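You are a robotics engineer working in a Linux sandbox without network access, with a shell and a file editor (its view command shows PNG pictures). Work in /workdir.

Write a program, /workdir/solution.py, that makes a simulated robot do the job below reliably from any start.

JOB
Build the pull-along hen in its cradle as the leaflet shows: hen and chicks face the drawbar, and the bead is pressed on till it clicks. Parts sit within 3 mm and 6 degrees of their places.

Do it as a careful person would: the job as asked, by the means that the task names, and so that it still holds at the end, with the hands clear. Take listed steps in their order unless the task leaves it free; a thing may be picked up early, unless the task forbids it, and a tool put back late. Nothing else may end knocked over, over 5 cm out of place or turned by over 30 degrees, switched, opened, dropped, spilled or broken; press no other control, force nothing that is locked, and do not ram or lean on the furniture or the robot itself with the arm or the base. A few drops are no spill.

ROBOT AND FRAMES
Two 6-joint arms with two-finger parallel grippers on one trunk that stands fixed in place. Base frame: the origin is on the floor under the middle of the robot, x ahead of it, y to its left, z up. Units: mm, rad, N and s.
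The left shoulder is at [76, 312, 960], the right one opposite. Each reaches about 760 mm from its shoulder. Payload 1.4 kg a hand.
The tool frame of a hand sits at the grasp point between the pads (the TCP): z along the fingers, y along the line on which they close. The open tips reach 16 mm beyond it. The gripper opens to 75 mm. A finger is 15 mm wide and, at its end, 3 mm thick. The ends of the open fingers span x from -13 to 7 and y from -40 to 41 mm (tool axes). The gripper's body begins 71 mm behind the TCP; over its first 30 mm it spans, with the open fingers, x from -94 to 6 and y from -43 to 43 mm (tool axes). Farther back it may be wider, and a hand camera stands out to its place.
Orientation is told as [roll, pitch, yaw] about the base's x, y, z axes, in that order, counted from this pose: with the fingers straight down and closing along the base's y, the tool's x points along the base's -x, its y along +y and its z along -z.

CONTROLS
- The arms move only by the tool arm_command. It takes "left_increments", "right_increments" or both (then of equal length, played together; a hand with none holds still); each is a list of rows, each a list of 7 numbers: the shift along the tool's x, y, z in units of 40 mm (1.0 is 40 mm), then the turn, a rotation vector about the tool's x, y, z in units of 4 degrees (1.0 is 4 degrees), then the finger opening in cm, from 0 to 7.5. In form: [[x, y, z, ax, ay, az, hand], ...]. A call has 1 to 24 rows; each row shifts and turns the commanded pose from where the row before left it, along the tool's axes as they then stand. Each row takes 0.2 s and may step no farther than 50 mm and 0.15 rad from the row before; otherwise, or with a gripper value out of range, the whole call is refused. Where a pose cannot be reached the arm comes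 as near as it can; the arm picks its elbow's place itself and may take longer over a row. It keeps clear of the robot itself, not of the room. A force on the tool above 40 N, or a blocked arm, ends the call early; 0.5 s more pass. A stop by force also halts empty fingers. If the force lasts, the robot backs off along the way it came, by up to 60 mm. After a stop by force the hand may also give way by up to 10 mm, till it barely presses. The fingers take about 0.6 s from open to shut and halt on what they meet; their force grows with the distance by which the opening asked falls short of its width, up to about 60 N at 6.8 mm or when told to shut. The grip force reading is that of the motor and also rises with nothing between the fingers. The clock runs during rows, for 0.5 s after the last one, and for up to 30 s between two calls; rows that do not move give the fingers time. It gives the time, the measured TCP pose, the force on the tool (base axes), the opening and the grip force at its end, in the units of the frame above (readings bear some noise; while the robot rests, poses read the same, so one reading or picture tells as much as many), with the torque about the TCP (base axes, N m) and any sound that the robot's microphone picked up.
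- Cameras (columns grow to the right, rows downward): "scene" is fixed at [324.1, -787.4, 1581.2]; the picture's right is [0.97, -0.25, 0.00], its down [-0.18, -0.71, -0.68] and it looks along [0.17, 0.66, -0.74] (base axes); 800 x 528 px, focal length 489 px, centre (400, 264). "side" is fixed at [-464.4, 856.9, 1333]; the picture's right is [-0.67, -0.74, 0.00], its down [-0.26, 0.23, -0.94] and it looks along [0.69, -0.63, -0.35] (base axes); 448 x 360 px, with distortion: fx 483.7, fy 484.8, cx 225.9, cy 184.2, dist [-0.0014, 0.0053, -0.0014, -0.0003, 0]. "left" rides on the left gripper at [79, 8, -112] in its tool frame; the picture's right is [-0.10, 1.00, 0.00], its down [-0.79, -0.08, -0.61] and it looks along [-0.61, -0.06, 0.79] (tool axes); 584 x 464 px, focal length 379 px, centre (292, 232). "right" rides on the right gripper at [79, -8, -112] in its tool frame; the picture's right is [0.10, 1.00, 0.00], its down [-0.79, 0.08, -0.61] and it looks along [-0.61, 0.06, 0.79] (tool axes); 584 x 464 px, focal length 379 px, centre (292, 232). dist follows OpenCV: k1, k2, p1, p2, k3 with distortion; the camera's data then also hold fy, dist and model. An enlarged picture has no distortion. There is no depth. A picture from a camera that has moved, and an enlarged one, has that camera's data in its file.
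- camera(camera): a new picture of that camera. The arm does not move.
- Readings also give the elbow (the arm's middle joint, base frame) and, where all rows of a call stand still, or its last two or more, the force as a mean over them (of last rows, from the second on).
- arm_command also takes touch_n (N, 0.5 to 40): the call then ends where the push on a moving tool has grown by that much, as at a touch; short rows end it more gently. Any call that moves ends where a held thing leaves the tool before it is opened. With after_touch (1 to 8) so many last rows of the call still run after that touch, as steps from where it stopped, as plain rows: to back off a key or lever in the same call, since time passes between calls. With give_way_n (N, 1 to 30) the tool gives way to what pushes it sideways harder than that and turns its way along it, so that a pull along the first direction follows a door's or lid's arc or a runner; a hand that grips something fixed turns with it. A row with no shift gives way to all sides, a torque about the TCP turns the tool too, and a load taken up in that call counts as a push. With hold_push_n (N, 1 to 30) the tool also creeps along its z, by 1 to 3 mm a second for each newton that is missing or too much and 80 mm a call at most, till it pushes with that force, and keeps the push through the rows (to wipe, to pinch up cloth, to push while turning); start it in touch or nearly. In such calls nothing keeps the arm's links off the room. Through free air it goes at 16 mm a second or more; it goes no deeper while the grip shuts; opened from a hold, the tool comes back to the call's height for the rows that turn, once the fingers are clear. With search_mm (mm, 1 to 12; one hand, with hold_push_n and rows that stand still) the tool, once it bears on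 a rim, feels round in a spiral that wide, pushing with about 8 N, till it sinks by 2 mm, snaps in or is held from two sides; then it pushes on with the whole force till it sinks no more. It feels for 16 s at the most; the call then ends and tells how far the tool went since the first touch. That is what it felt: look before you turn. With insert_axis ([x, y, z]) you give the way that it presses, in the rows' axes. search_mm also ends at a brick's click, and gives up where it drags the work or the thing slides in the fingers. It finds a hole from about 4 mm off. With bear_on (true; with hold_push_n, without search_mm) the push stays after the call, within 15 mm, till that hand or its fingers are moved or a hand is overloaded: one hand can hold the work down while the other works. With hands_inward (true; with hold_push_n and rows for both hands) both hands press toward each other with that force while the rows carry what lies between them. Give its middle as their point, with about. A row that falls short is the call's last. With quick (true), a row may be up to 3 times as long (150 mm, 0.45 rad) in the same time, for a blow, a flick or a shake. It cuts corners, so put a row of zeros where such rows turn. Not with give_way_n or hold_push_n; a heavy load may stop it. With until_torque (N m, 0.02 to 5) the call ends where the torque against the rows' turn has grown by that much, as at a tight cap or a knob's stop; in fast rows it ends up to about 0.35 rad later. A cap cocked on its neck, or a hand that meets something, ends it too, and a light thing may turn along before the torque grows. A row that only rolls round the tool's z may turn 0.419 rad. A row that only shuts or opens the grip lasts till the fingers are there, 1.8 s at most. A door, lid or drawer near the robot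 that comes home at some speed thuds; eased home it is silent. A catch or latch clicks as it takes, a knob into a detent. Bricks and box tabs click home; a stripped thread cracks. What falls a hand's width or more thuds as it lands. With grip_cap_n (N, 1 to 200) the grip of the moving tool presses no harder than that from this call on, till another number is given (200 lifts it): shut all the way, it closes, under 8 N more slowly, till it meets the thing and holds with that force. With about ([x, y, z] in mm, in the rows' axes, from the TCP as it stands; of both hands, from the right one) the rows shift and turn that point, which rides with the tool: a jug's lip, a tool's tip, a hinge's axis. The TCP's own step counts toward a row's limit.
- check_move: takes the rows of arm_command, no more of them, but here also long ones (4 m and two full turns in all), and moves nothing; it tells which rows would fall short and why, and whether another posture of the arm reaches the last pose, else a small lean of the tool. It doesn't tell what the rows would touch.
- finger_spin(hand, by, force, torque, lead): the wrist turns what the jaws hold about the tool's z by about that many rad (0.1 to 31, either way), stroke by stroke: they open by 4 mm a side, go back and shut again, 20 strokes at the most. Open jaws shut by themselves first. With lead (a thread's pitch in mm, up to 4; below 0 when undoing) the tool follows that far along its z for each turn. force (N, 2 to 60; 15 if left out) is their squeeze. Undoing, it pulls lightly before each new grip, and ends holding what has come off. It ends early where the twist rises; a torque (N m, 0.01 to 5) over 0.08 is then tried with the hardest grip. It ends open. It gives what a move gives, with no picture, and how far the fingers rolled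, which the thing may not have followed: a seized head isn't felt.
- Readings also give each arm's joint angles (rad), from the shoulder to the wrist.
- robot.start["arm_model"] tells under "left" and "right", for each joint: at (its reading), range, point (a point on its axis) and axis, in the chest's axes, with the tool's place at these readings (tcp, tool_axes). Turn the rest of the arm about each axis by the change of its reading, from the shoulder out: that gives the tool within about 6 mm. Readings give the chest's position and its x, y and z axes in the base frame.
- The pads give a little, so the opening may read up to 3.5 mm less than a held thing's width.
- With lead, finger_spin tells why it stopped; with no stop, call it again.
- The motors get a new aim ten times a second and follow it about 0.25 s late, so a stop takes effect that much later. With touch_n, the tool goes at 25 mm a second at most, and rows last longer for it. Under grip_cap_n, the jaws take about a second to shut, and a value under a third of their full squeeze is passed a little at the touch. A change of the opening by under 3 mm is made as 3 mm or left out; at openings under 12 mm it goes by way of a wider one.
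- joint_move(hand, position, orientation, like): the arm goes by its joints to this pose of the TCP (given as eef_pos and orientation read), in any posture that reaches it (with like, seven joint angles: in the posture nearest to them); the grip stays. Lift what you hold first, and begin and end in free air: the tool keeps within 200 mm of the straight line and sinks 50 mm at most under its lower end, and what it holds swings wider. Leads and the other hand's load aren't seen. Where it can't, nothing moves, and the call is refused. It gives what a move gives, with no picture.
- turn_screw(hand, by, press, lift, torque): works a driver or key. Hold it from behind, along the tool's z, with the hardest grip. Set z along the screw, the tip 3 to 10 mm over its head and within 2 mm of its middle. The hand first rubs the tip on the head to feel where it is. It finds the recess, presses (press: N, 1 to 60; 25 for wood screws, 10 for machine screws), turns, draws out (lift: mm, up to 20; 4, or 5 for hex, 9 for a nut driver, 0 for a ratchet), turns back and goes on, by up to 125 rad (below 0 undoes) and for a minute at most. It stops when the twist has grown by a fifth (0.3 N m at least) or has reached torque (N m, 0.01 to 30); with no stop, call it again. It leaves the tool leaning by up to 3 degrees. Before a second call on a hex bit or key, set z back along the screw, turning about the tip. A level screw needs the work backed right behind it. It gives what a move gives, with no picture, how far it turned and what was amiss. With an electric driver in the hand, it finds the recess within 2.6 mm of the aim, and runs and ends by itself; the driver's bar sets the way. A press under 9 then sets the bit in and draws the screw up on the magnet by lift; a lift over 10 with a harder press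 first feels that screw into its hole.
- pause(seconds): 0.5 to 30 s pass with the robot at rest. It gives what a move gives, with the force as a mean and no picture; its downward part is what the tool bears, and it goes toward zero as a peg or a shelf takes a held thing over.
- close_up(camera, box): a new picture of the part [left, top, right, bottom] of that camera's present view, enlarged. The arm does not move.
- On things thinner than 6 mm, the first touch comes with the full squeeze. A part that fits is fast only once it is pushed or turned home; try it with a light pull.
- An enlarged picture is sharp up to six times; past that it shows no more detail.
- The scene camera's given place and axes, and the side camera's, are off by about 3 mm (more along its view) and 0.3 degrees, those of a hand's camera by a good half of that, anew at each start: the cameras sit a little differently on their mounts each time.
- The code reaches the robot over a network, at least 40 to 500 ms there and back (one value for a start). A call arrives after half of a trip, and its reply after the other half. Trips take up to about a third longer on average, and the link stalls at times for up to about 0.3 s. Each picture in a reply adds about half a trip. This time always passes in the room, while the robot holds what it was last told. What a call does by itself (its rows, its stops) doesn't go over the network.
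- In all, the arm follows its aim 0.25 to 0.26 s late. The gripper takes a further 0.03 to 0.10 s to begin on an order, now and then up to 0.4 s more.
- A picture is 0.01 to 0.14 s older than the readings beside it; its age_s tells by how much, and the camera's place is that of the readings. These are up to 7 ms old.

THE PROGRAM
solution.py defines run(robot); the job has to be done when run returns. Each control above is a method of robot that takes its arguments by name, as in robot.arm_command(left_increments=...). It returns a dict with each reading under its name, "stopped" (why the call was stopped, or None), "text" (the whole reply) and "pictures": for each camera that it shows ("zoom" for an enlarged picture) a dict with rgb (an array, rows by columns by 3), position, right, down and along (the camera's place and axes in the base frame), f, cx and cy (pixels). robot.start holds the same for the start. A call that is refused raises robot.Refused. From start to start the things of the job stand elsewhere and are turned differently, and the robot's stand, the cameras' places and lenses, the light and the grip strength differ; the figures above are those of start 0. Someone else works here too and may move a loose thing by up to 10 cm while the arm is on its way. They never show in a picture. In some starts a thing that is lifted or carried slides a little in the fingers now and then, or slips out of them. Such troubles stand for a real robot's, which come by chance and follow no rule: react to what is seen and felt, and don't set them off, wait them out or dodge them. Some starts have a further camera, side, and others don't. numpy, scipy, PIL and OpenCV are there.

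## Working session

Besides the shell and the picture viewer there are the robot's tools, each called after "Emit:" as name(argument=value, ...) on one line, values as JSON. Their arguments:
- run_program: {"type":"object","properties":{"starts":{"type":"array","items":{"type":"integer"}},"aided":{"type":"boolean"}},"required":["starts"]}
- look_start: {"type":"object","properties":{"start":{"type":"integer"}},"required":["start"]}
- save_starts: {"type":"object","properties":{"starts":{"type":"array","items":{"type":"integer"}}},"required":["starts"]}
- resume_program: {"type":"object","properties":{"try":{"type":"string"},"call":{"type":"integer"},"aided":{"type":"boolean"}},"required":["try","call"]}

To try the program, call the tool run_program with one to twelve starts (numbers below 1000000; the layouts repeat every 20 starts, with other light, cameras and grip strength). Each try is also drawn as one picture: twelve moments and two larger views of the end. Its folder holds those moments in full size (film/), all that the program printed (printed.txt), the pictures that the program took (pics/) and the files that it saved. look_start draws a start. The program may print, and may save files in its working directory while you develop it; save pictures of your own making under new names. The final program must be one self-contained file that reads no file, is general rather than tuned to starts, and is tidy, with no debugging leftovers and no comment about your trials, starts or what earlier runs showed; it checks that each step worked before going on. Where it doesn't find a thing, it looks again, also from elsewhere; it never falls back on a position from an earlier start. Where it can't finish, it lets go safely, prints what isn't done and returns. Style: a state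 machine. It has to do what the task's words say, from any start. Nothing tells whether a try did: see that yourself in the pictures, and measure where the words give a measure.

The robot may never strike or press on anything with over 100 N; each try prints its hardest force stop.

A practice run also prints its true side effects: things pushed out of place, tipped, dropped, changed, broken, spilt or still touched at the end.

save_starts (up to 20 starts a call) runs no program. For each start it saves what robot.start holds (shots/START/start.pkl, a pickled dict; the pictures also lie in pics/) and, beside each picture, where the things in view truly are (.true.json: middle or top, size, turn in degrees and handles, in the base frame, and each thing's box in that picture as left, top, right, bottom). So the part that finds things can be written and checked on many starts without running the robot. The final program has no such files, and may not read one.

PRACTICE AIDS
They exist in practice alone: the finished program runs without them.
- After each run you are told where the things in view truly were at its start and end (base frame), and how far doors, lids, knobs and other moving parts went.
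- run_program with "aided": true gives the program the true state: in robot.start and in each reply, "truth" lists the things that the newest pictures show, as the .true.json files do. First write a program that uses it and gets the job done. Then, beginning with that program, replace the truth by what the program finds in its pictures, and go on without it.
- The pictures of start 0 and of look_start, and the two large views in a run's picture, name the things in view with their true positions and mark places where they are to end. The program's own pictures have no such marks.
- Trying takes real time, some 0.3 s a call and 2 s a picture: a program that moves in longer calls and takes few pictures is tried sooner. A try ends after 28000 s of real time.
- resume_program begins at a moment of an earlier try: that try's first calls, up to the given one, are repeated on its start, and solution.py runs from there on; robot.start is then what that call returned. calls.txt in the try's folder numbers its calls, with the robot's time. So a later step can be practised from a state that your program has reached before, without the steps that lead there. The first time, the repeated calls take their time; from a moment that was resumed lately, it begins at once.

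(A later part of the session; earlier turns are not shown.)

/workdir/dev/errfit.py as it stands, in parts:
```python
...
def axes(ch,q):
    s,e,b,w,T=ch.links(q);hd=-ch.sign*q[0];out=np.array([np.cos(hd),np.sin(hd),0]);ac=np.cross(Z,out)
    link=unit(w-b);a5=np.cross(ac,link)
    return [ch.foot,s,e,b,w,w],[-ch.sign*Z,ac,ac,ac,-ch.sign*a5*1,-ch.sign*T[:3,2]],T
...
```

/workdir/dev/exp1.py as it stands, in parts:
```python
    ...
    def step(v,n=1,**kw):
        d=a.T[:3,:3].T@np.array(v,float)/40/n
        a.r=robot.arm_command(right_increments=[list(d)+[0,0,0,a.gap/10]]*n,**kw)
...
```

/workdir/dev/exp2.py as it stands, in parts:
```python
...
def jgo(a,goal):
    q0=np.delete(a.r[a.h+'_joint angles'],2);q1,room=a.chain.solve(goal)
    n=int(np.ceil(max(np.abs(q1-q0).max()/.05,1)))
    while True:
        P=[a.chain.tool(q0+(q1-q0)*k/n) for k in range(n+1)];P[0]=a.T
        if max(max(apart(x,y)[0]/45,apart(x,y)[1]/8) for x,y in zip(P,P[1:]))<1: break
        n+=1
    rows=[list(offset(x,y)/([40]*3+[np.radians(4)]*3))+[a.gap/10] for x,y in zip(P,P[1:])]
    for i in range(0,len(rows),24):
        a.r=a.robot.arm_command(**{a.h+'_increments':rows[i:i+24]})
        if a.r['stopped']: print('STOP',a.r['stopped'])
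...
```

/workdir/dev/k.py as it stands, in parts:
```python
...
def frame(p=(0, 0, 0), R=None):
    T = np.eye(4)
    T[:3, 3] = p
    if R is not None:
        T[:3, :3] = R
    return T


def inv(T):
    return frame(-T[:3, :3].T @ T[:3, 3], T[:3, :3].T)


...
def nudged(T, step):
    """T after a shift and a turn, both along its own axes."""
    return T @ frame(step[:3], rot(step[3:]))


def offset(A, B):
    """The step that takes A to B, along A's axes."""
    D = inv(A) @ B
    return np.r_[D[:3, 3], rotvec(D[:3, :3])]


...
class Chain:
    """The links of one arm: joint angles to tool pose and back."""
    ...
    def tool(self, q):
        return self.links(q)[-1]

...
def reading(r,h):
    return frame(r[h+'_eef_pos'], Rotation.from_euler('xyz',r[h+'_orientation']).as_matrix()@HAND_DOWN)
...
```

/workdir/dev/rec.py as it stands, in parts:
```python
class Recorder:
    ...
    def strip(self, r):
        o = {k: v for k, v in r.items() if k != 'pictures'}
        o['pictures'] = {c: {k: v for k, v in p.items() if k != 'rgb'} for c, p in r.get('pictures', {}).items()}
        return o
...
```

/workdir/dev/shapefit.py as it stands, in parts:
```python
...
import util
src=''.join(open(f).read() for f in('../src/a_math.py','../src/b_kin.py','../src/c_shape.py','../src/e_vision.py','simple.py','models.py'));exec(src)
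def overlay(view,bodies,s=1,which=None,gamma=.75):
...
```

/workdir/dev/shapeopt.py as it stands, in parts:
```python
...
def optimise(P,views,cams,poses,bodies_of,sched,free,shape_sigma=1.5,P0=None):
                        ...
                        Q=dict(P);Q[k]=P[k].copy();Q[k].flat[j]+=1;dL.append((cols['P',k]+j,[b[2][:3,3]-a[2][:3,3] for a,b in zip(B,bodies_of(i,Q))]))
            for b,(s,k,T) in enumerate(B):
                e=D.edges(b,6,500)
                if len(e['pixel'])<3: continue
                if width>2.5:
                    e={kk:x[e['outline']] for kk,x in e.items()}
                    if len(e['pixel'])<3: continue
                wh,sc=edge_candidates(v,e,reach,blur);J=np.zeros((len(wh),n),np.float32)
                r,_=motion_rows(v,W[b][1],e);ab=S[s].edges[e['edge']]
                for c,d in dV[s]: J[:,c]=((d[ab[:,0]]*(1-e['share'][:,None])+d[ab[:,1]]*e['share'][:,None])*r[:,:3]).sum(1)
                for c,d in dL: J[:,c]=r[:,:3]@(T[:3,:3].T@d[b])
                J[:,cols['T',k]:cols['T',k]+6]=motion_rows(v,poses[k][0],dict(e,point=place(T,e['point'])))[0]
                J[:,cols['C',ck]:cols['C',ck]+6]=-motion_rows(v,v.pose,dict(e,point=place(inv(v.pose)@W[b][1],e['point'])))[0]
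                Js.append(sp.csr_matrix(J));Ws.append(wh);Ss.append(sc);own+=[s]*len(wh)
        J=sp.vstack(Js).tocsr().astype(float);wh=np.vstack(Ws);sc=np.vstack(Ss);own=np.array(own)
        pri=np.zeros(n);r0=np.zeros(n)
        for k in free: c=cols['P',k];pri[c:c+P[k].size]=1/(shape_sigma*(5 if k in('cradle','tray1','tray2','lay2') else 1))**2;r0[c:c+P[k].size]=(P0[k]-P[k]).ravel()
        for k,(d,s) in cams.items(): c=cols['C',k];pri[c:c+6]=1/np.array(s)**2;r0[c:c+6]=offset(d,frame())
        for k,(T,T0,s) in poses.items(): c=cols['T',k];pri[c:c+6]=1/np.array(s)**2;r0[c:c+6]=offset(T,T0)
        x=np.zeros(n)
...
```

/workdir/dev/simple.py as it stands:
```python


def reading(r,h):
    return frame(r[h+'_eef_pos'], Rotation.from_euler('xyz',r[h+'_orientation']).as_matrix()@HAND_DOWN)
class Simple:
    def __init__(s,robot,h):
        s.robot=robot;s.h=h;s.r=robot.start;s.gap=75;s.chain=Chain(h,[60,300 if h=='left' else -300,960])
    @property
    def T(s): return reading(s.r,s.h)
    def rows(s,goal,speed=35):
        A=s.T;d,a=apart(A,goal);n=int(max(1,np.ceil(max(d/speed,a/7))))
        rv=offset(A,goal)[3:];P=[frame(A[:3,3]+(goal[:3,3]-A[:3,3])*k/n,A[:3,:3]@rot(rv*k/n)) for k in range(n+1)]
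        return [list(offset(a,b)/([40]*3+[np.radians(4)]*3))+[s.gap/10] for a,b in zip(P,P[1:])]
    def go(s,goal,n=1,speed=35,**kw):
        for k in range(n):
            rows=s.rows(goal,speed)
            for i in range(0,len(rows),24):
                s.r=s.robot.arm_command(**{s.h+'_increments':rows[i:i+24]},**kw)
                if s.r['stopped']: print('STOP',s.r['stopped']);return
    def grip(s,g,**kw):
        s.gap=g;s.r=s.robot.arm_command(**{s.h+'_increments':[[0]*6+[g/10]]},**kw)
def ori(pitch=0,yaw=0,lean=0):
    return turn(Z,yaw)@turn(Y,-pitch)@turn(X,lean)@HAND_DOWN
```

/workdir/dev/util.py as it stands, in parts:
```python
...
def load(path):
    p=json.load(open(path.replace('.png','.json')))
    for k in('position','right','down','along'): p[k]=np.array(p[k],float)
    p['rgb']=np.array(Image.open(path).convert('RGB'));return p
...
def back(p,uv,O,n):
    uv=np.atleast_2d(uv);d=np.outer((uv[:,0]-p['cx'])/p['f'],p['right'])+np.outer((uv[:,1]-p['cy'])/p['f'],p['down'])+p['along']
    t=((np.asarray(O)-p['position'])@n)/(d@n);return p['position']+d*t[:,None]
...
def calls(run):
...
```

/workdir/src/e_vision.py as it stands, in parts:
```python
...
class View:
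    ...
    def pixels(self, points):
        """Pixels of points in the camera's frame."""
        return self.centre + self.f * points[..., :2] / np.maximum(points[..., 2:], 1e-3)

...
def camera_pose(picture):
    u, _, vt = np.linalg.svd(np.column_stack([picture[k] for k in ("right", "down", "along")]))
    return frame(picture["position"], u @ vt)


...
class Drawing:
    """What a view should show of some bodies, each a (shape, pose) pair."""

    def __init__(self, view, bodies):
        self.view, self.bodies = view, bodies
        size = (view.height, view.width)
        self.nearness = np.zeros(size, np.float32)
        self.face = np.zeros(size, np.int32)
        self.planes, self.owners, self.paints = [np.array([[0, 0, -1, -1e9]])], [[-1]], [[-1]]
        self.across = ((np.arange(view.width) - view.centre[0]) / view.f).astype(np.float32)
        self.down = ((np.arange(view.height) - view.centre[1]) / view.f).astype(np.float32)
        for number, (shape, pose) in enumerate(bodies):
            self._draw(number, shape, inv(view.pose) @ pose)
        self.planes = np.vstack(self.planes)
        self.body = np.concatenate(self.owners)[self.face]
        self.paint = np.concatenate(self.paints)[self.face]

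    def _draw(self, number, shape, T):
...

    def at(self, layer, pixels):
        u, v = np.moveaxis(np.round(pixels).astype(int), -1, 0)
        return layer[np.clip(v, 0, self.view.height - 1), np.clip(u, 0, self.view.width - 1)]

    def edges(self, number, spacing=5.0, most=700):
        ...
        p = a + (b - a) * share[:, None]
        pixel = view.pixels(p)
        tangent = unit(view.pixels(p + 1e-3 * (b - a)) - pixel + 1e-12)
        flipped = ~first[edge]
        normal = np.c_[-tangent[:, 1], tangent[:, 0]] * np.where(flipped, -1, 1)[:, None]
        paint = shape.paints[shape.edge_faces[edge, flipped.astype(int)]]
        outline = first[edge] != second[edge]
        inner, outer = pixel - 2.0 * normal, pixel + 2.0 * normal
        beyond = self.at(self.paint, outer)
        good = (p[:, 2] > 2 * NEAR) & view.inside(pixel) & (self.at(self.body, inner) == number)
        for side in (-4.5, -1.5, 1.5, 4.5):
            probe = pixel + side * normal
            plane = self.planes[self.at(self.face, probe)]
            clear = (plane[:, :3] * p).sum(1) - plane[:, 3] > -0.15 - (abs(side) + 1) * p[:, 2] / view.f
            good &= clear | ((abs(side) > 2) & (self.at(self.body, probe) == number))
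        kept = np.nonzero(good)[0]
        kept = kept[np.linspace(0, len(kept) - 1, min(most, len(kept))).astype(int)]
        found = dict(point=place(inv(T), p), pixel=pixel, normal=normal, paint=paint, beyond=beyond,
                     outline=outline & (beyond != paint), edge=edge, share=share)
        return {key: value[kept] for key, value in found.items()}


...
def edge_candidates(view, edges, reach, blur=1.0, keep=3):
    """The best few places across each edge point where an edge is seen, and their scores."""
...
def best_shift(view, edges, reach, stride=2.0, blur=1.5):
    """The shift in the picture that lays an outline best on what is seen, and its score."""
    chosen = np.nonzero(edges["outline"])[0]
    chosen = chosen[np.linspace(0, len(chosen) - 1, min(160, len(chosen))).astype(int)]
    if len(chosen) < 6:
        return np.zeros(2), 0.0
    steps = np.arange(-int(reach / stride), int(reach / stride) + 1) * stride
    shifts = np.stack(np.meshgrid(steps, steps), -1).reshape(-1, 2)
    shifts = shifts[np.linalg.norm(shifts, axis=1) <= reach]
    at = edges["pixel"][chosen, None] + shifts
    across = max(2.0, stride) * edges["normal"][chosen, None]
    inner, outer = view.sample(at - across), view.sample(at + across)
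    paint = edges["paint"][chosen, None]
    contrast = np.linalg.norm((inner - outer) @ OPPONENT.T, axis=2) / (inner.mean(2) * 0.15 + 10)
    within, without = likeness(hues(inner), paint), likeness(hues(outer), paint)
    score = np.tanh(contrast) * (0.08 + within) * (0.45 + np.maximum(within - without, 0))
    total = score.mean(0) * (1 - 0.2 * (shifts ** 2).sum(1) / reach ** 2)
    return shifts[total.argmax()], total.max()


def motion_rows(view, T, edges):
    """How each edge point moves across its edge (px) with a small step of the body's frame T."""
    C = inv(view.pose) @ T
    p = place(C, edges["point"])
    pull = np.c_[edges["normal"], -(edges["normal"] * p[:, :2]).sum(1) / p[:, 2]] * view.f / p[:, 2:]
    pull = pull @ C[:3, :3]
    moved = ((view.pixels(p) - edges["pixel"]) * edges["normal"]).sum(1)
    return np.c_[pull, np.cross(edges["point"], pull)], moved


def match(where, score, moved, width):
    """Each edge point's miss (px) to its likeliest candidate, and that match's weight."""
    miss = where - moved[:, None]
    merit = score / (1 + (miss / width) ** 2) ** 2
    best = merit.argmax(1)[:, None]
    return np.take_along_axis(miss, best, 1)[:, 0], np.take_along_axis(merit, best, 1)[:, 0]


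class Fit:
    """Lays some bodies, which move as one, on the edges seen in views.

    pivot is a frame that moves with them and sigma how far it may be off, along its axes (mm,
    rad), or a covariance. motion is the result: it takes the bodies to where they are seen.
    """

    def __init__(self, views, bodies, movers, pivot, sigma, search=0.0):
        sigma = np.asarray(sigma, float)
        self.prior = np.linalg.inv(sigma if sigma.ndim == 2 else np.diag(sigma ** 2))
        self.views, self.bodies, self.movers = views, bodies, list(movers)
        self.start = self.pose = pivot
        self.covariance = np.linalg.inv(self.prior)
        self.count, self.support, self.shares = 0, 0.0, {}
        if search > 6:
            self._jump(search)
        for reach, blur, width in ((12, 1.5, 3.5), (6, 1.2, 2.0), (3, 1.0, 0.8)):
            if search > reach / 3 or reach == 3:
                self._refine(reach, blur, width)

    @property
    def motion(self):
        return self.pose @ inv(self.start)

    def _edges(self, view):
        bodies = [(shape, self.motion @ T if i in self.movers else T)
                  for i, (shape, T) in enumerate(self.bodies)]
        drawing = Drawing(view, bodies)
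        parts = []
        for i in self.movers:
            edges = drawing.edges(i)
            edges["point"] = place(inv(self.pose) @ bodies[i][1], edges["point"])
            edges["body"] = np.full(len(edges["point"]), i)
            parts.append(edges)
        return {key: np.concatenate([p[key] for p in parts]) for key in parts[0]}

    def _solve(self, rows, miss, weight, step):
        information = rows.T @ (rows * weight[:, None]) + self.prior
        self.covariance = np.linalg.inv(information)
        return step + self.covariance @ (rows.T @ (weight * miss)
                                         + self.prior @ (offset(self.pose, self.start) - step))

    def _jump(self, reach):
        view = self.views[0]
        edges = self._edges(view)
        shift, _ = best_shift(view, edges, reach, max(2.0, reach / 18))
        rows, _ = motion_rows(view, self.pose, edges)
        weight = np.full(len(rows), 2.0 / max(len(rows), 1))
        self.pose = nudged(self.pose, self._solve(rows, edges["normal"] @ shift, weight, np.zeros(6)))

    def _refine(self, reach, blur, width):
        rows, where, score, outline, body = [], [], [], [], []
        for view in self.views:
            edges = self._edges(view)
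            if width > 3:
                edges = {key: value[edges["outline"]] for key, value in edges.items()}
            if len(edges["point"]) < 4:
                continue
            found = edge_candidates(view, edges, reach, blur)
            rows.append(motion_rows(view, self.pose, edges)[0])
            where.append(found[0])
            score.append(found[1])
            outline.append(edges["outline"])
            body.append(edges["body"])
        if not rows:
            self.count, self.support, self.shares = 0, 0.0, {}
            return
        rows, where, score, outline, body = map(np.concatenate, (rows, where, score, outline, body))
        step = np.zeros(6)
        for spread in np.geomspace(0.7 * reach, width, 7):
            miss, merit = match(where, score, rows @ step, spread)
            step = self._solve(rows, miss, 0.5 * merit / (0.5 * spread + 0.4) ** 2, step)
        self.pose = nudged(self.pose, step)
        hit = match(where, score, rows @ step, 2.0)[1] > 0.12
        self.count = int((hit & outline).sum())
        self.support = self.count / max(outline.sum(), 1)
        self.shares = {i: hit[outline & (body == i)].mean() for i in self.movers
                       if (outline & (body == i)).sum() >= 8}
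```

```bash
cd /workdir/dev && python3 - <<'EOF'
from shapefit import *
C=calls(f'009_start2')
for h in('left','right'):
    ch=Chain(h,[60,300 if h=='left' else -300,960])
    S=[c for c in C if c['name']=='camera' and c['kw']['camera']==h]
    M=nudged(frame(),np.mean([offset(reading(c['state'],h),camera_pose(c['r']['pictures'][h])) for c in S],0))
    A=[reading(c['state'],h) for c in S];B=[camera_pose(c['r']['pictures'][h])@inv(M) for c in S];F=[ch.tool(np.delete(c['state'][h+'_joint angles'],2)) for c in S]
    for n,(u,v) in dict(read_cam=(A,B),read_fk=(A,F),cam_fk=(B,F)).items():
        d=np.array([offset(a,b) for a,b in zip(u,v)]);print(h,n,d.mean(0)*[1,1,1,57,57,57],d.std(0)*[1,1,1,57,57,57])
    print(repr(M.round(4)))
# idle arm readings
print([ (c['state']['right_eef_pos'],c['state']['right_orientation']) for c in C[1:12:2]])
print(C[1]['r']['text'])
EOF
```

```text
left read_cam [ 0. -0. -0. -0. -0.  0.] [0.19 0.19 0.2  0.06 0.06 0.04]
left read_fk [ 0.02  0.04 -0.02 -0.01  0.01 -0.01] [0.3  0.32 0.3  0.06 0.06 0.05]
left cam_fk [ 0.02  0.04 -0.02 -0.01  0.01 -0.01] [0.34 0.35 0.38 0.07 0.06 0.05]
array([[  -0.1 ,   -0.79,   -0.61,   80.01],
       [   1.  ,   -0.08,   -0.06,    6.82],
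       [   0.  ,   -0.61,    0.79, -111.58],
       [   0.  ,    0.  ,    0.  ,    1.  ]])
right read_cam [ 0. -0. -0. -0. -0.  0.] [0.19 0.24 0.21 0.06 0.06 0.05]
right read_fk [-0.02 -0.01  0.   -0.01 -0.   -0.  ] [0.32 0.28 0.21 0.05 0.06 0.06]
right cam_fk [-0.02 -0.01  0.   -0.01 -0.   -0.  ] [0.31 0.36 0.3  0.07 0.06 0.05]
array([[   0.1 ,   -0.79,   -0.61,   79.77],
       [   1.  ,    0.08,    0.06,   -7.01],
       [   0.  ,   -0.61,    0.79, -112.58],
       [   0.  ,    0.  ,    0.  ,    1.  ]])
[([261.8, -462.9, 995.0], [-0.011, 0.0, -0.007]), ([261.8, -462.9, 995.0], [-0.011, 0.0, -0.007]), ([261.9, -462.9, 995.0], [-0.011, 0.0, -0.007]), ([261.8, -462.9, 995.0], [-0.011, 0.0, -0.007]), ([261.8, -462.9, 995.0], [-0.011, 0.0, -0.007]), ([261.9, -462.9, 995.0], [-0.011, 0.0, -0.007])]
t: 2.1
left_eef_pos: [347.1, 428.6, 950.5]
left_orientation: [0.166, -0.058, -0.387]
left_ft_force: [0.0, 0.8, 2.0]
left_moment: [-0.04, 0.03, 0.02]
left_finger_gap: 75.0
left_grip_force: 0.0
left_joint angles: [-0.284, 0.154, 0.0, 1.78, 1.059, 1.663, -0.674]
left_elbow: [118.0, 317.1, 1220.9]
right_eef_pos: [261.8, -462.9, 995.0]
right_orientation: [-0.011, 0.0, -0.007]
right_ft_force: [-0.1, -0.4, 0.6]
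right_moment: [-0.01, -0.01, 0.01]
right_finger_gap: 75.0
right_grip_force: 0.0
right_joint angles: [-0.581, 0.084, 0.0, 1.681, 1.374, 1.58, -0.574]
right_elbow: [95.0, -322.9, 1223.1]
left joints allow a turn about the tool's z of: [1.396, -2.793]
chest position: [-0.2, -0.0, 960.0]
chest axes: [[1.0, 0.0, 0.0], [0.0, 1.0, 0.0], [0.0, 0.0, 1.0]]
```

```bash
cd /workdir && cat > src/a_math.py <<'EOF'
import cv2
import numpy as np
from scipy.linalg import block_diag
from scipy.spatial import cKDTree
from scipy.spatial.transform import Rotation

X, Y, Z = np.eye(3)
DEGREE = np.pi / 180


# ---------------------------------------------------------------- frames

def unit(v):
    v = np.asarray(v, float)
    return v / np.linalg.norm(v, axis=-1, keepdims=True)


def rot(vec):
    return cv2.Rodrigues(np.asarray(vec, float))[0]


def rotvec(R):
    return Rotation.from_matrix(R).as_rotvec()


def turn(axis, degrees):
    return rot(unit(axis) * degrees * DEGREE)


def frame(p=(0, 0, 0), R=None):
    T = np.eye(4)
    T[:3, 3] = p
    if R is not None:
        T[:3, :3] = R
    return T


def inv(T):
    return frame(-T[:3, :3].T @ T[:3, 3], T[:3, :3].T)


def place(T, points):
    return np.asarray(points, float) @ T[:3, :3].T + T[:3, 3]


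def shifted(T, by):
    """T after a shift along the axes in which it is given."""
    return frame(by) @ T


def nudged(T, step):
    """T after a shift and a turn, both along its own axes."""
    return T @ frame(step[:3], rot(step[3:]))


def offset(A, B):
    """The step that takes A to B, along A's axes."""
    D = inv(A) @ B
    return np.r_[D[:3, 3], rotvec(D[:3, :3])]


def apart(A, B):
    """Distance (mm) and angle (degrees) between two frames."""
    d = offset(A, B)
    return np.linalg.norm(d[:3]), np.linalg.norm(d[3:]) / DEGREE


def between(A, B, share):
    return nudged(A, offset(A, B) * share)


def yaw_of(T):
    return np.arctan2(T[1, 0] - T[0, 1], T[0, 0] + T[1, 1]) / DEGREE


def spread(mm, degrees):
    """Standard deviations of a frame's shift and turn."""
    return np.r_[np.ones(3) * mm, np.ones(3) * degrees * DEGREE]


def twists(T):
    """Turns a small step along T's own axes into a twist about the origin."""
    R = T[:3, :3]
    return np.block([[R, np.cross(T[:3, 3], R.T).T], [np.zeros((3, 3)), R]])
EOF
cat > src/b_kin.py <<'EOF'


# ---------------------------------------------------------------- kinematics

HAND_DOWN = np.diag([-1.0, 1.0, -1.0])
UPPER_ARM, FOREARM, WRIST_LINK = 264.0, 252.24, 74.0
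SHOULDER_OUT, ELBOW_ZERO = 20.0, 0.2402
TCP_FROM_WRIST = np.array([44.0, 0.0, 166.3])
JOINT_RANGE = np.array([[-2.583, 3.019], [-1.535, 2.059], [0.035, 3.054],
                        [-1.535, 1.535], [0.2, 2.94], [-2.059, 2.059]])


def tool_axes(direction, closing):
    """Tool axes with the fingers along a direction, closing as near as may be along another."""
    z = unit(direction)
    y = unit(closing - z * (np.asarray(closing) @ z))
    return np.column_stack([np.cross(y, z), y, z])


class Chain:
    """The links of one arm: joint angles to tool pose and back."""

    def __init__(self, side, foot):
        self.sign = 1.0 if side == "left" else -1.0
        self.foot = np.asarray(foot, float)

    def joints(self, q):
        """A point on each joint's axis, the axes, and the tool's frame."""
        c, s = np.cos(q[0]), -self.sign * np.sin(q[0])
        out, across = np.array([c, s, 0.0]), np.array([-s, c, 0.0])
        pitch = q[1] + q[2] + q[3]
        upper, fore, link, fifth = (out * np.sin(a) + Z * np.cos(a) for a in
                                    (q[1], q[1] + q[2] - ELBOW_ZERO, pitch, pitch + np.pi / 2))
        shoulder = self.foot + SHOULDER_OUT * out
        elbow = shoulder + UPPER_ARM * upper
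        bend = elbow + FOREARM * fore
        wrist = bend + WRIST_LINK * link
        z = link * np.sin(q[4]) - self.sign * across * np.cos(q[4])
        y = link * np.cos(q[4]) * self.sign + across * np.sin(q[4])
        c, s = np.cos(q[5]), -self.sign * np.sin(q[5])
        R = np.column_stack([fifth * c + y * s, y * c - fifth * s, z])
        return (np.array([self.foot, shoulder, elbow, bend, wrist, wrist]),
                np.array([-self.sign * Z, across, across, across, -self.sign * fifth, -self.sign * z]),
                frame(wrist + R @ TCP_FROM_WRIST, R))

    def tool(self, q):
        return self.joints(q)[2]

    def solve(self, T):
        """Joint angles for tool poses, and the room (mm) left to the nearest limit."""
        x, y, z = T[..., :3, 0], T[..., :3, 1], T[..., :3, 2]
        wrist = T[..., :3, 3] - T[..., :3, :3] @ TCP_FROM_WRIST - self.foot
        heading = np.arctan2(wrist[..., 1], wrist[..., 0])
        c, s = np.cos(heading), np.sin(heading)
        x_out, y_out, z_out, reach = (v[..., 0] * c + v[..., 1] * s for v in (x, y, z, wrist))
        pitch = np.arctan2(z_out, z[..., 2]) % (2 * np.pi)
        r = reach - SHOULDER_OUT - WRIST_LINK * np.sin(pitch)
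        h = wrist[..., 2] - WRIST_LINK * np.cos(pitch)
        span = np.hypot(r, h)
        elbow = np.arccos(np.clip((span ** 2 - UPPER_ARM ** 2 - FOREARM ** 2)
                                  / (2 * UPPER_ARM * FOREARM), -1, 1))
        upper = np.arctan2(r, h) - np.arctan2(FOREARM * np.sin(elbow),
                                              UPPER_ARM + FOREARM * np.cos(elbow))
        roll = np.arctan2(y[..., 2] * np.sin(pitch) - y_out * np.cos(pitch),
                          x_out * np.cos(pitch) - x[..., 2] * np.sin(pitch))
        lean = np.arccos(np.clip(self.sign * (z[..., 0] * s - z[..., 1] * c), -1, 1))
        q = np.stack([-self.sign * heading, upper, elbow + ELBOW_ZERO,
                      pitch - upper - elbow - ELBOW_ZERO, lean, -self.sign * roll], -1)
        slack = np.minimum(q - JOINT_RANGE[:, 0], JOINT_RANGE[:, 1] - q)
        return q, np.minimum(UPPER_ARM + FOREARM - span, 150 * slack.min(-1))
EOF
python3 - <<'EOF'
exec(open('src/a_math.py').read()+open('src/b_kin.py').read())
import pickle
log=pickle.load(open('runs/009_start2/calls.pkl','rb'))
for h in('left','right'):
    ch=Chain(h,[60,300 if h=='left' else -300,960]);e=[]
    for l in log:
        r=l[2]
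        if 'left_eef_pos' in r:
            T=frame(r[h+'_eef_pos'], Rotation.from_euler('xyz',r[h+'_orientation']).as_matrix()@HAND_DOWN);q=np.delete(r[h+'_joint angles'],2)
            e.append(apart(T,ch.tool(q))+apart(ch.tool(ch.solve(T)[0]),T))
    print(np.max(e,0))
    pts,ax,T=ch.joints(q);print([round(float(rotvec(ch.tool(q+1e-4*np.eye(6)[j])[:3,:3]@T[:3,:3].T)@ax[j]/1e-4),2) for j in range(6)], ch.solve(np.array([T,T]))[1])
EOF
```

```text
[1.08115574e+00 2.17488880e-01 3.63975473e-13 3.73548489e-14]
[1.0, 1.0, 1.0, 1.0, 1.0, 1.0] [1.8 1.8]
[9.42677277e-01 2.24478983e-01 4.09903723e-13 4.21237242e-14]
[1.0, 1.0, 1.0, 1.0, 1.0, 1.0] [90.45 90.45]
```

```bash
cd /workdir && cp src/e_vision.py dev/e_vision_old.py && python3 - <<'EOF'
s=open('src/e_vision.py').read()
s=s[:s.index('class Fit:')]
s+='''class Fit:
    """Lays some bodies, which move as one, on the edges seen in a view.

    pivot is a frame that moves with them, and covariance tells how far it may be off along its
    own axes. The result is pose, where the pivot is seen; information and pull are what the
    picture alone says about it; support is the share of the outline that was found.
    """

    def __init__(self, view, bodies, movers, pivot, covariance):
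        self.view, self.bodies, self.movers = view, bodies, list(movers)
        self.prior = np.linalg.inv(covariance)
        self.start = self.pose = pivot
        self.information, self.pull = np.zeros((6, 6)), np.zeros(6)
        self.expected, self.count, self.support = 0, 0, 0.0
        self.backdrop = Drawing(view, bodies, set(range(len(bodies))) - set(self.movers))
        edges = self._edges()
        self.expected = int(edges["outline"].sum())
        if self.expected < 6:
            return
        rows = motion_rows(view, pivot, edges)
        doubt = np.sqrt(np.percentile(((rows @ covariance) * rows).sum(1), 80))
        if doubt > 4:
            self._jump(edges, rows, min(3 * doubt, 90))
        stages = [(12, 1.5, 3.5)] * (1 + (doubt > 12)) + [(6, 1.2, 2.0), (3, 1.0, 0.8)]
        for reach, blur, width in stages:
            if doubt > reach / 6 or reach < 10:
                self._refine(edges if self.pose is pivot else self._edges(), reach, blur, width)

    def _edges(self):
        motion = self.pose @ inv(self.start)
        bodies = [(shape, motion @ T if i in self.movers else T)
                  for i, (shape, T) in enumerate(self.bodies)]
        drawing = Drawing(self.view, bodies, self.movers, self.backdrop)
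        parts = [drawing.edges(i) for i in self.movers]
        for i, edges in zip(self.movers, parts):
            edges["point"] = place(inv(self.pose) @ bodies[i][1], edges["point"])
        return {key: np.concatenate([p[key] for p in parts]) for key in parts[0]}

    def _step(self, information, pull):
        return np.linalg.solve(information + self.prior, pull + self.prior @ offset(self.pose, self.start))

    def _jump(self, edges, rows, reach):
        shift = best_shift(self.view, edges, reach, max(2.0, reach / 18))
        weight = 2.0 / len(rows)
        self.pose = nudged(self.pose, self._step(weight * rows.T @ rows,
                                                 weight * rows.T @ (edges["normal"] @ shift)))

    def _refine(self, edges, reach, blur, width):
        if width > 3:
            edges = {key: value[edges["outline"]] for key, value in edges.items()}
        if edges["outline"].sum() < 4:
            self.count, self.support = 0, 0.0
            return
        where, score = edge_candidates(self.view, edges, reach, blur)
        rows = motion_rows(self.view, self.pose, edges)
        # A whole outline may seem a little too wide or too narrow; that tells nothing of its distance.
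        swell = edges["outline"] * np.hypot(0.3, 0.08 * self.view.f / edges["depth"])
        moved = np.zeros(len(rows))
        for blur_of_match in np.geomspace(0.7 * reach, width, 7):
            miss, merit = match(where, score, moved, blur_of_match)
            weight = 0.5 * merit / (0.5 * blur_of_match + 0.4) ** 2
            seen = miss + moved
            link, size = rows.T @ (weight * swell), 1 + weight @ swell ** 2
            information = rows.T @ (rows * weight[:, None]) - np.outer(link, link) / size
            pull = rows.T @ (weight * seen) - link * (weight @ (swell * seen)) / size
            step = self._step(information, pull)
            moved = rows @ step
            moved += swell * (weight @ (swell * (seen - moved))) / size
        self.information = information
        self.pull = pull + information @ offset(self.start, self.pose)
        self.pose = nudged(self.pose, step)
        hit = match(where, score, moved, 2.0)[1] > 0.12
        self.count = int((hit & edges["outline"]).sum())
        self.support = self.count / edges["outline"].sum()
'''
s=s.replace('''    def __init__(self, view, bodies):
        self.view, self.bodies = view, bodies
        size = (view.height, view.width)
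        self.nearness = np.zeros(size, np.float32)
        self.face = np.zeros(size, np.int32)
        self.planes, self.owners, self.paints = [np.array([[0, 0, -1, -1e9]])], [[-1]], [[-1]]
''','''    def __init__(self, view, bodies, chosen=None, backdrop=None):
        self.view, self.bodies = view, bodies
        if backdrop is None:
            self.nearness = np.zeros((view.height, view.width), np.float32)
            self.face = np.zeros((view.height, view.width), np.int32)
            self.planes, self.owners, self.paints = [np.array([[0, 0, -1, -1e9]])], [[-1]], [[-1]]
        else:
            self.nearness, self.face = backdrop.nearness.copy(), backdrop.face.copy()
            self.planes, self.owners, self.paints = [backdrop.planes], [backdrop.owners], [backdrop.paints]
''')
s=s.replace('''        for number, (shape, pose) in enumerate(bodies):
            self._draw(number, shape, inv(view.pose) @ pose)
        self.planes = np.vstack(self.planes)
        self.body = np.concatenate(self.owners)[self.face]
        self.paint = np.concatenate(self.paints)[self.face]
''','''        for number in range(len(bodies)) if chosen is None else chosen:
            self._draw(number, bodies[number][0], inv(view.pose) @ bodies[number][1])
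        self.planes, self.owners, self.paints = map(np.concatenate, (self.planes, self.owners, self.paints))
''')
s=s.replace('''    def at(self, layer, pixels):
        u, v = np.moveaxis(np.round(pixels).astype(int), -1, 0)
        return layer[np.clip(v, 0, self.view.height - 1), np.clip(u, 0, self.view.width - 1)]
''','''    def at(self, pixels):
        """The face that lies in front at each pixel."""
        u, v = np.moveaxis(np.round(np.clip(pixels, -1, 1e5)).astype(int), -1, 0)
        return self.face[np.clip(v, 0, self.view.height - 1), np.clip(u, 0, self.view.width - 1)]
''')
s=s.replace('self.at(self.paint, outer)','self.paints[self.at(outer)]').replace('self.at(self.body, inner)','self.owners[self.at(inner)]').replace('self.at(self.face, probe)','self.at(probe)').replace('self.at(self.body, probe)','self.owners[self.at(probe)]')
s=s.replace('paint=paint, beyond=beyond,','paint=paint, depth=p[:, 2],')
s=s.replace('''    moved = ((view.pixels(p) - edges["pixel"]) * edges["normal"]).sum(1)
    return np.c_[pull, np.cross(edges["point"], pull)], moved''','''    return np.c_[pull, np.cross(edges["point"], pull)]''')
s=s.replace('''    if len(chosen) < 6:
        return np.zeros(2), 0.0
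''','').replace('return shifts[total.argmax()], total.max()','return shifts[total.argmax()]').replace('on what is seen, and its score."""','on what is seen."""')
open('src/e_vision.py','w').write(s)
s=open('dev/shapeopt.py').read()
s=s.replace('r,_=motion_rows','r=motion_rows').replace("point'])))[0]","point'])))")
open('dev/shapeopt.py','w').write(s)
EOF
cat > src/f_belief.py <<'EOF'


# ---------------------------------------------------------------- estimating

class Belief:
    """One Kalman filter over the errors of the arms, the cameras and the things."""

    def __init__(self):
        self.x, self.P = np.zeros(0), np.zeros((0, 0))

    def add(self, sigma):
        self.x = np.r_[self.x, np.zeros(len(sigma))]
        self.P = block_diag(self.P, np.diag(sigma ** 2))
        return np.arange(len(self.x) - len(sigma), len(self.x))

    def fade(self, index, keep, sigma):
        """Keeps a share of what is known of some errors, and adds new doubt."""
        keep = np.ones(len(index)) * keep
        self.x[index] *= keep
        self.P[index] *= keep[:, None]
        self.P[:, index] *= keep
        self.P[index, index] += sigma ** 2

    def restate(self, index, rows):
        """Lets some errors stand for a sum of others from now on."""
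        change = np.eye(len(self.x))
        change[index] = rows
        self.P = change @ self.P @ change.T
        self.x[index] = 0

    def learn(self, rows, information, pull, floor):
        """Takes in a measurement of rows @ x that is never better than floor."""
        damping = np.linalg.inv(np.eye(len(rows)) + information * floor ** 2)
        information, pull = damping @ information, damping @ pull
        across = self.P @ rows.T
        gain = across @ np.linalg.inv(np.eye(len(rows)) + information @ rows @ across)
        self.x += gain @ pull
        self.P -= gain @ information @ across.T
        self.P = (self.P + self.P.T) / 2


class Node:
    """A frame that rides on another, or on the floor, at a roughly known place."""

    def __init__(self, belief, parent, base, sigma):
        self.belief, self.parent, self.base = belief, parent, base
        self.index = belief.add(sigma)

    def put(self, parent, base, sigma):
        self.parent, self.base = parent, base
        self.belief.fade(self.index, 0, sigma)

    def loosen(self, sigma):
        self.belief.fade(self.index, 1, sigma)

    def pass_to(self, parent):
        """Rides on another frame from now on, where it is."""
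        pose = self.pose
        self.belief.restate(self.index, relative_rows(self, parent, pose))
        self.parent, self.base = parent, pose if parent is None else inv(parent.pose) @ pose

    @property
    def local(self):
        return nudged(self.base, self.belief.x[self.index])

    @property
    def pose(self):
        return self.local if self.parent is None else self.parent.pose @ self.local

    def rows(self):
        """How the frame's twist follows the errors."""
        rows = np.zeros((6, len(self.belief.x))) if self.parent is None else self.parent.rows()
        rows[:, self.index] += twists(self.pose)
        return rows


def relative_rows(node, other, at):
    """How a frame on one node moves against another node with the errors, along its own axes."""
    return twists(inv(at)) @ (node.rows() - (0 if other is None else other.rows()))


def doubt_between(node, other, at):
    rows = relative_rows(node, other, at)
    return rows @ node.belief.P @ rows.T
EOF
cat > src/g_arm.py <<'EOF'


# ---------------------------------------------------------------- moving

ARM_FOOT = np.array([60.0, 300.0, 0.0])
MID_POSTURE = np.array([0.3, 0.7, 1.2, 0.9, 1.57, 0.0])
JOINT_ZERO_SIGMA = np.array([1.0, 1.0, 1.0, 2.5, 2.5, 3.0]) * DEGREE
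JOINT_WANDER = np.array([0.04, 0.03, 0.03, 0.05, 0.07, 0.06]) * DEGREE
JOINT_PLAY = 0.1 * DEGREE
FOOT_TILT, WRIST_SAG = -1.75 * DEGREE, 0.85 * DEGREE
ROW_UNITS = np.array([40, 40, 40, 4 * DEGREE, 4 * DEGREE, 4 * DEGREE])
WIDE_OPEN = 75.0


class Arm:
    """One arm. Its poses are where the tool truly is: the readings, less the errors learnt so far."""

    def __init__(self, robot, belief, side):
        self.robot, self.belief, self.side = robot, belief, side
        foot = robot.start["chest position"] + ARM_FOOT * [1, 1 if side == "left" else -1, 1]
        self.chain = Chain(side, np.round(foot))
        self.index = belief.add(np.r_[JOINT_WANDER, JOINT_ZERO_SIGMA, np.full(12, 0.35 * DEGREE),
                                      spread(4, 0.3), spread(1.5, 0.25), spread(1.5, 0.25)])
        self.q, self.play, self.aim = None, 0.0, None
        self.note(robot.start)
        self.opening = self.gap

    def note(self, reply):
        axes = Rotation.from_euler("xyz", reply[self.side + "_orientation"]).as_matrix() @ HAND_DOWN
        self.read = frame(reply[self.side + "_eef_pos"], axes)
        self.gap = reply[self.side + "_finger_gap"]
        q = self.chain.solve(self.read)[0]
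        if self.q is not None:
            self.play = np.clip(self.play + q[0] - self.q[0], -JOINT_PLAY, JOINT_PLAY)
            keep = np.exp(-np.abs(q - self.q).max() / 0.15)
            self.belief.fade(self.index[:6], keep, JOINT_WANDER * np.sqrt(1 - keep ** 2))
        self.q = q

    def _model(self, q, play):
        """The true tool frame as seen from the read one, and its twist for each error."""
        x = self.belief.x[self.index]
        _, axes, read = self.chain.joints(q)
        waves = np.array([np.ones(6), np.ones(6), np.sin(q) - np.sin(MID_POSTURE),
                          np.cos(q) - np.cos(MID_POSTURE)])
        bent = q + (x[:24].reshape(4, 6) * waves).sum(0)
        bent[0] -= play
        bent[4] += WRIST_SAG * (read[1, 2] * -axes[4, 0] + read[0, 2] * axes[4, 1])
        points, axes, T = self.chain.joints(bent)
        screws = np.c_[np.cross(points, axes), axes].T
        mounts = [frame(points[0])] + [frame(points[k], tool_axes(points[k] - points[k - 1], axes[1]))
                                       for k in (2, 4)]
        columns = np.hstack([screws * wave for wave in waves] + [twists(M) for M in mounts])
        twist = columns[:, 24:] @ x[24:] + columns[:, 28] * FOOT_TILT
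        true = frame(T[:3, 3] + twist[:3] + np.cross(twist[3:], T[:3, 3]), rot(twist[3:]) @ T[:3, :3])
        return inv(read) @ true, columns

    @property
    def pose(self):
        return self.read @ self._model(self.q, self.play)[0]

    def rows(self):
        rows = np.zeros((6, len(self.belief.x)))
        rows[:, self.index] = self._model(self.q, self.play)[1]
        return rows

    def pose_at(self, q):
        return self.chain.tool(q) @ self._model(q, 0.0)[0]

    def reading_for(self, T, play=0.0, rounds=3):
        read = T
        for _ in range(rounds):
            read = T @ inv(self._model(self.chain.solve(read)[0], play)[0])
        return read

    def solve(self, T):
        """Joint readings for a true pose, and the room left to the arm's limits."""
        return self.chain.solve(self.reading_for(T, rounds=2))

    def _send(self, rows, **options):
        reply = self.robot.arm_command(**{self.side + "_increments": rows}, **options)
        self.note(reply)
        self.said = reply["text"]
        return reply["stopped"]

    def drive(self, readings, pace=30.0, pressing=False, **options):
        """Moves through poses given as readings. Returns why it was stopped, if it was.

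        While pressing, the next move starts from the pose that was asked for, not the one reached.
        """
        here, rows = self.read if self.aim is None else self.aim, []
        for goal in readings:
            distance, angle = apart(here, goal)
            count = int(max(1, np.ceil(max(distance / pace, angle / min(8.0, pace / 4)))))
            way = [between(here, goal, k / count) for k in range(count + 1)]
            rows += [[*(offset(a, b) / ROW_UNITS), self.opening / 10] for a, b in zip(way, way[1:])]
            here = goal
        stopped = None
        for first in range(0, len(rows), 24):
            stopped = stopped or self._send(rows[first:first + 24], **options)
        self.aim = here if pressing and not stopped else None
        return stopped

    def go(self, *poses, **how):
        """Moves in straight lines, taking up the play of the first joint where it turns back."""
        readings, play = [], self.play
        heading = self.q[0] - play
        for T in poses:
            wanted = self.solve(T)[0][0]
            if abs(wanted - heading) > 0.35 * JOINT_PLAY:
                play, heading = JOINT_PLAY * np.sign(wanted - heading), wanted
            readings.append(self.reading_for(T, play))
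        return self.drive(readings, **how)

    def miss(self, T, point=(0, 0, 0)):
        """How far a point on the tool is from where it would be at T, and the turn left."""
        pose = self.pose
        return place(pose, point) - place(T, point), apart(pose, T)[1]

    def settle(self, T, point=(0, 0, 0), within=0.6, tries=5, pace=15.0):
        """Goes to a pose, and again as long as friction leaves the tool off it."""
        for _ in range(tries):
            off, angle = self.miss(T, point)
            if np.linalg.norm(off) < within and angle < 1.2 * within:
                return True
            if self.go(T, pace=pace):
                return False
        return np.linalg.norm(self.miss(T, point)[0]) < 3 * within

    def relax(self):
        """Stops pressing."""
        if self.aim is not None:
            self.drive([self.read])

    def spread_to(self, opening):
        self.opening = float(np.clip(opening, 0, WIDE_OPEN))
        self._send([[0, 0, 0, 0, 0, 0, self.opening / 10]], grip_cap_n=200)

    def shut(self, force):
        self.opening = 0.0
        self._send([[0, 0, 0, 0, 0, 0, 0]], grip_cap_n=force)
        self._send([[0, 0, 0, 0, 0, 0, 0]] * 2)
EOF
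```

```text
(no output)
```

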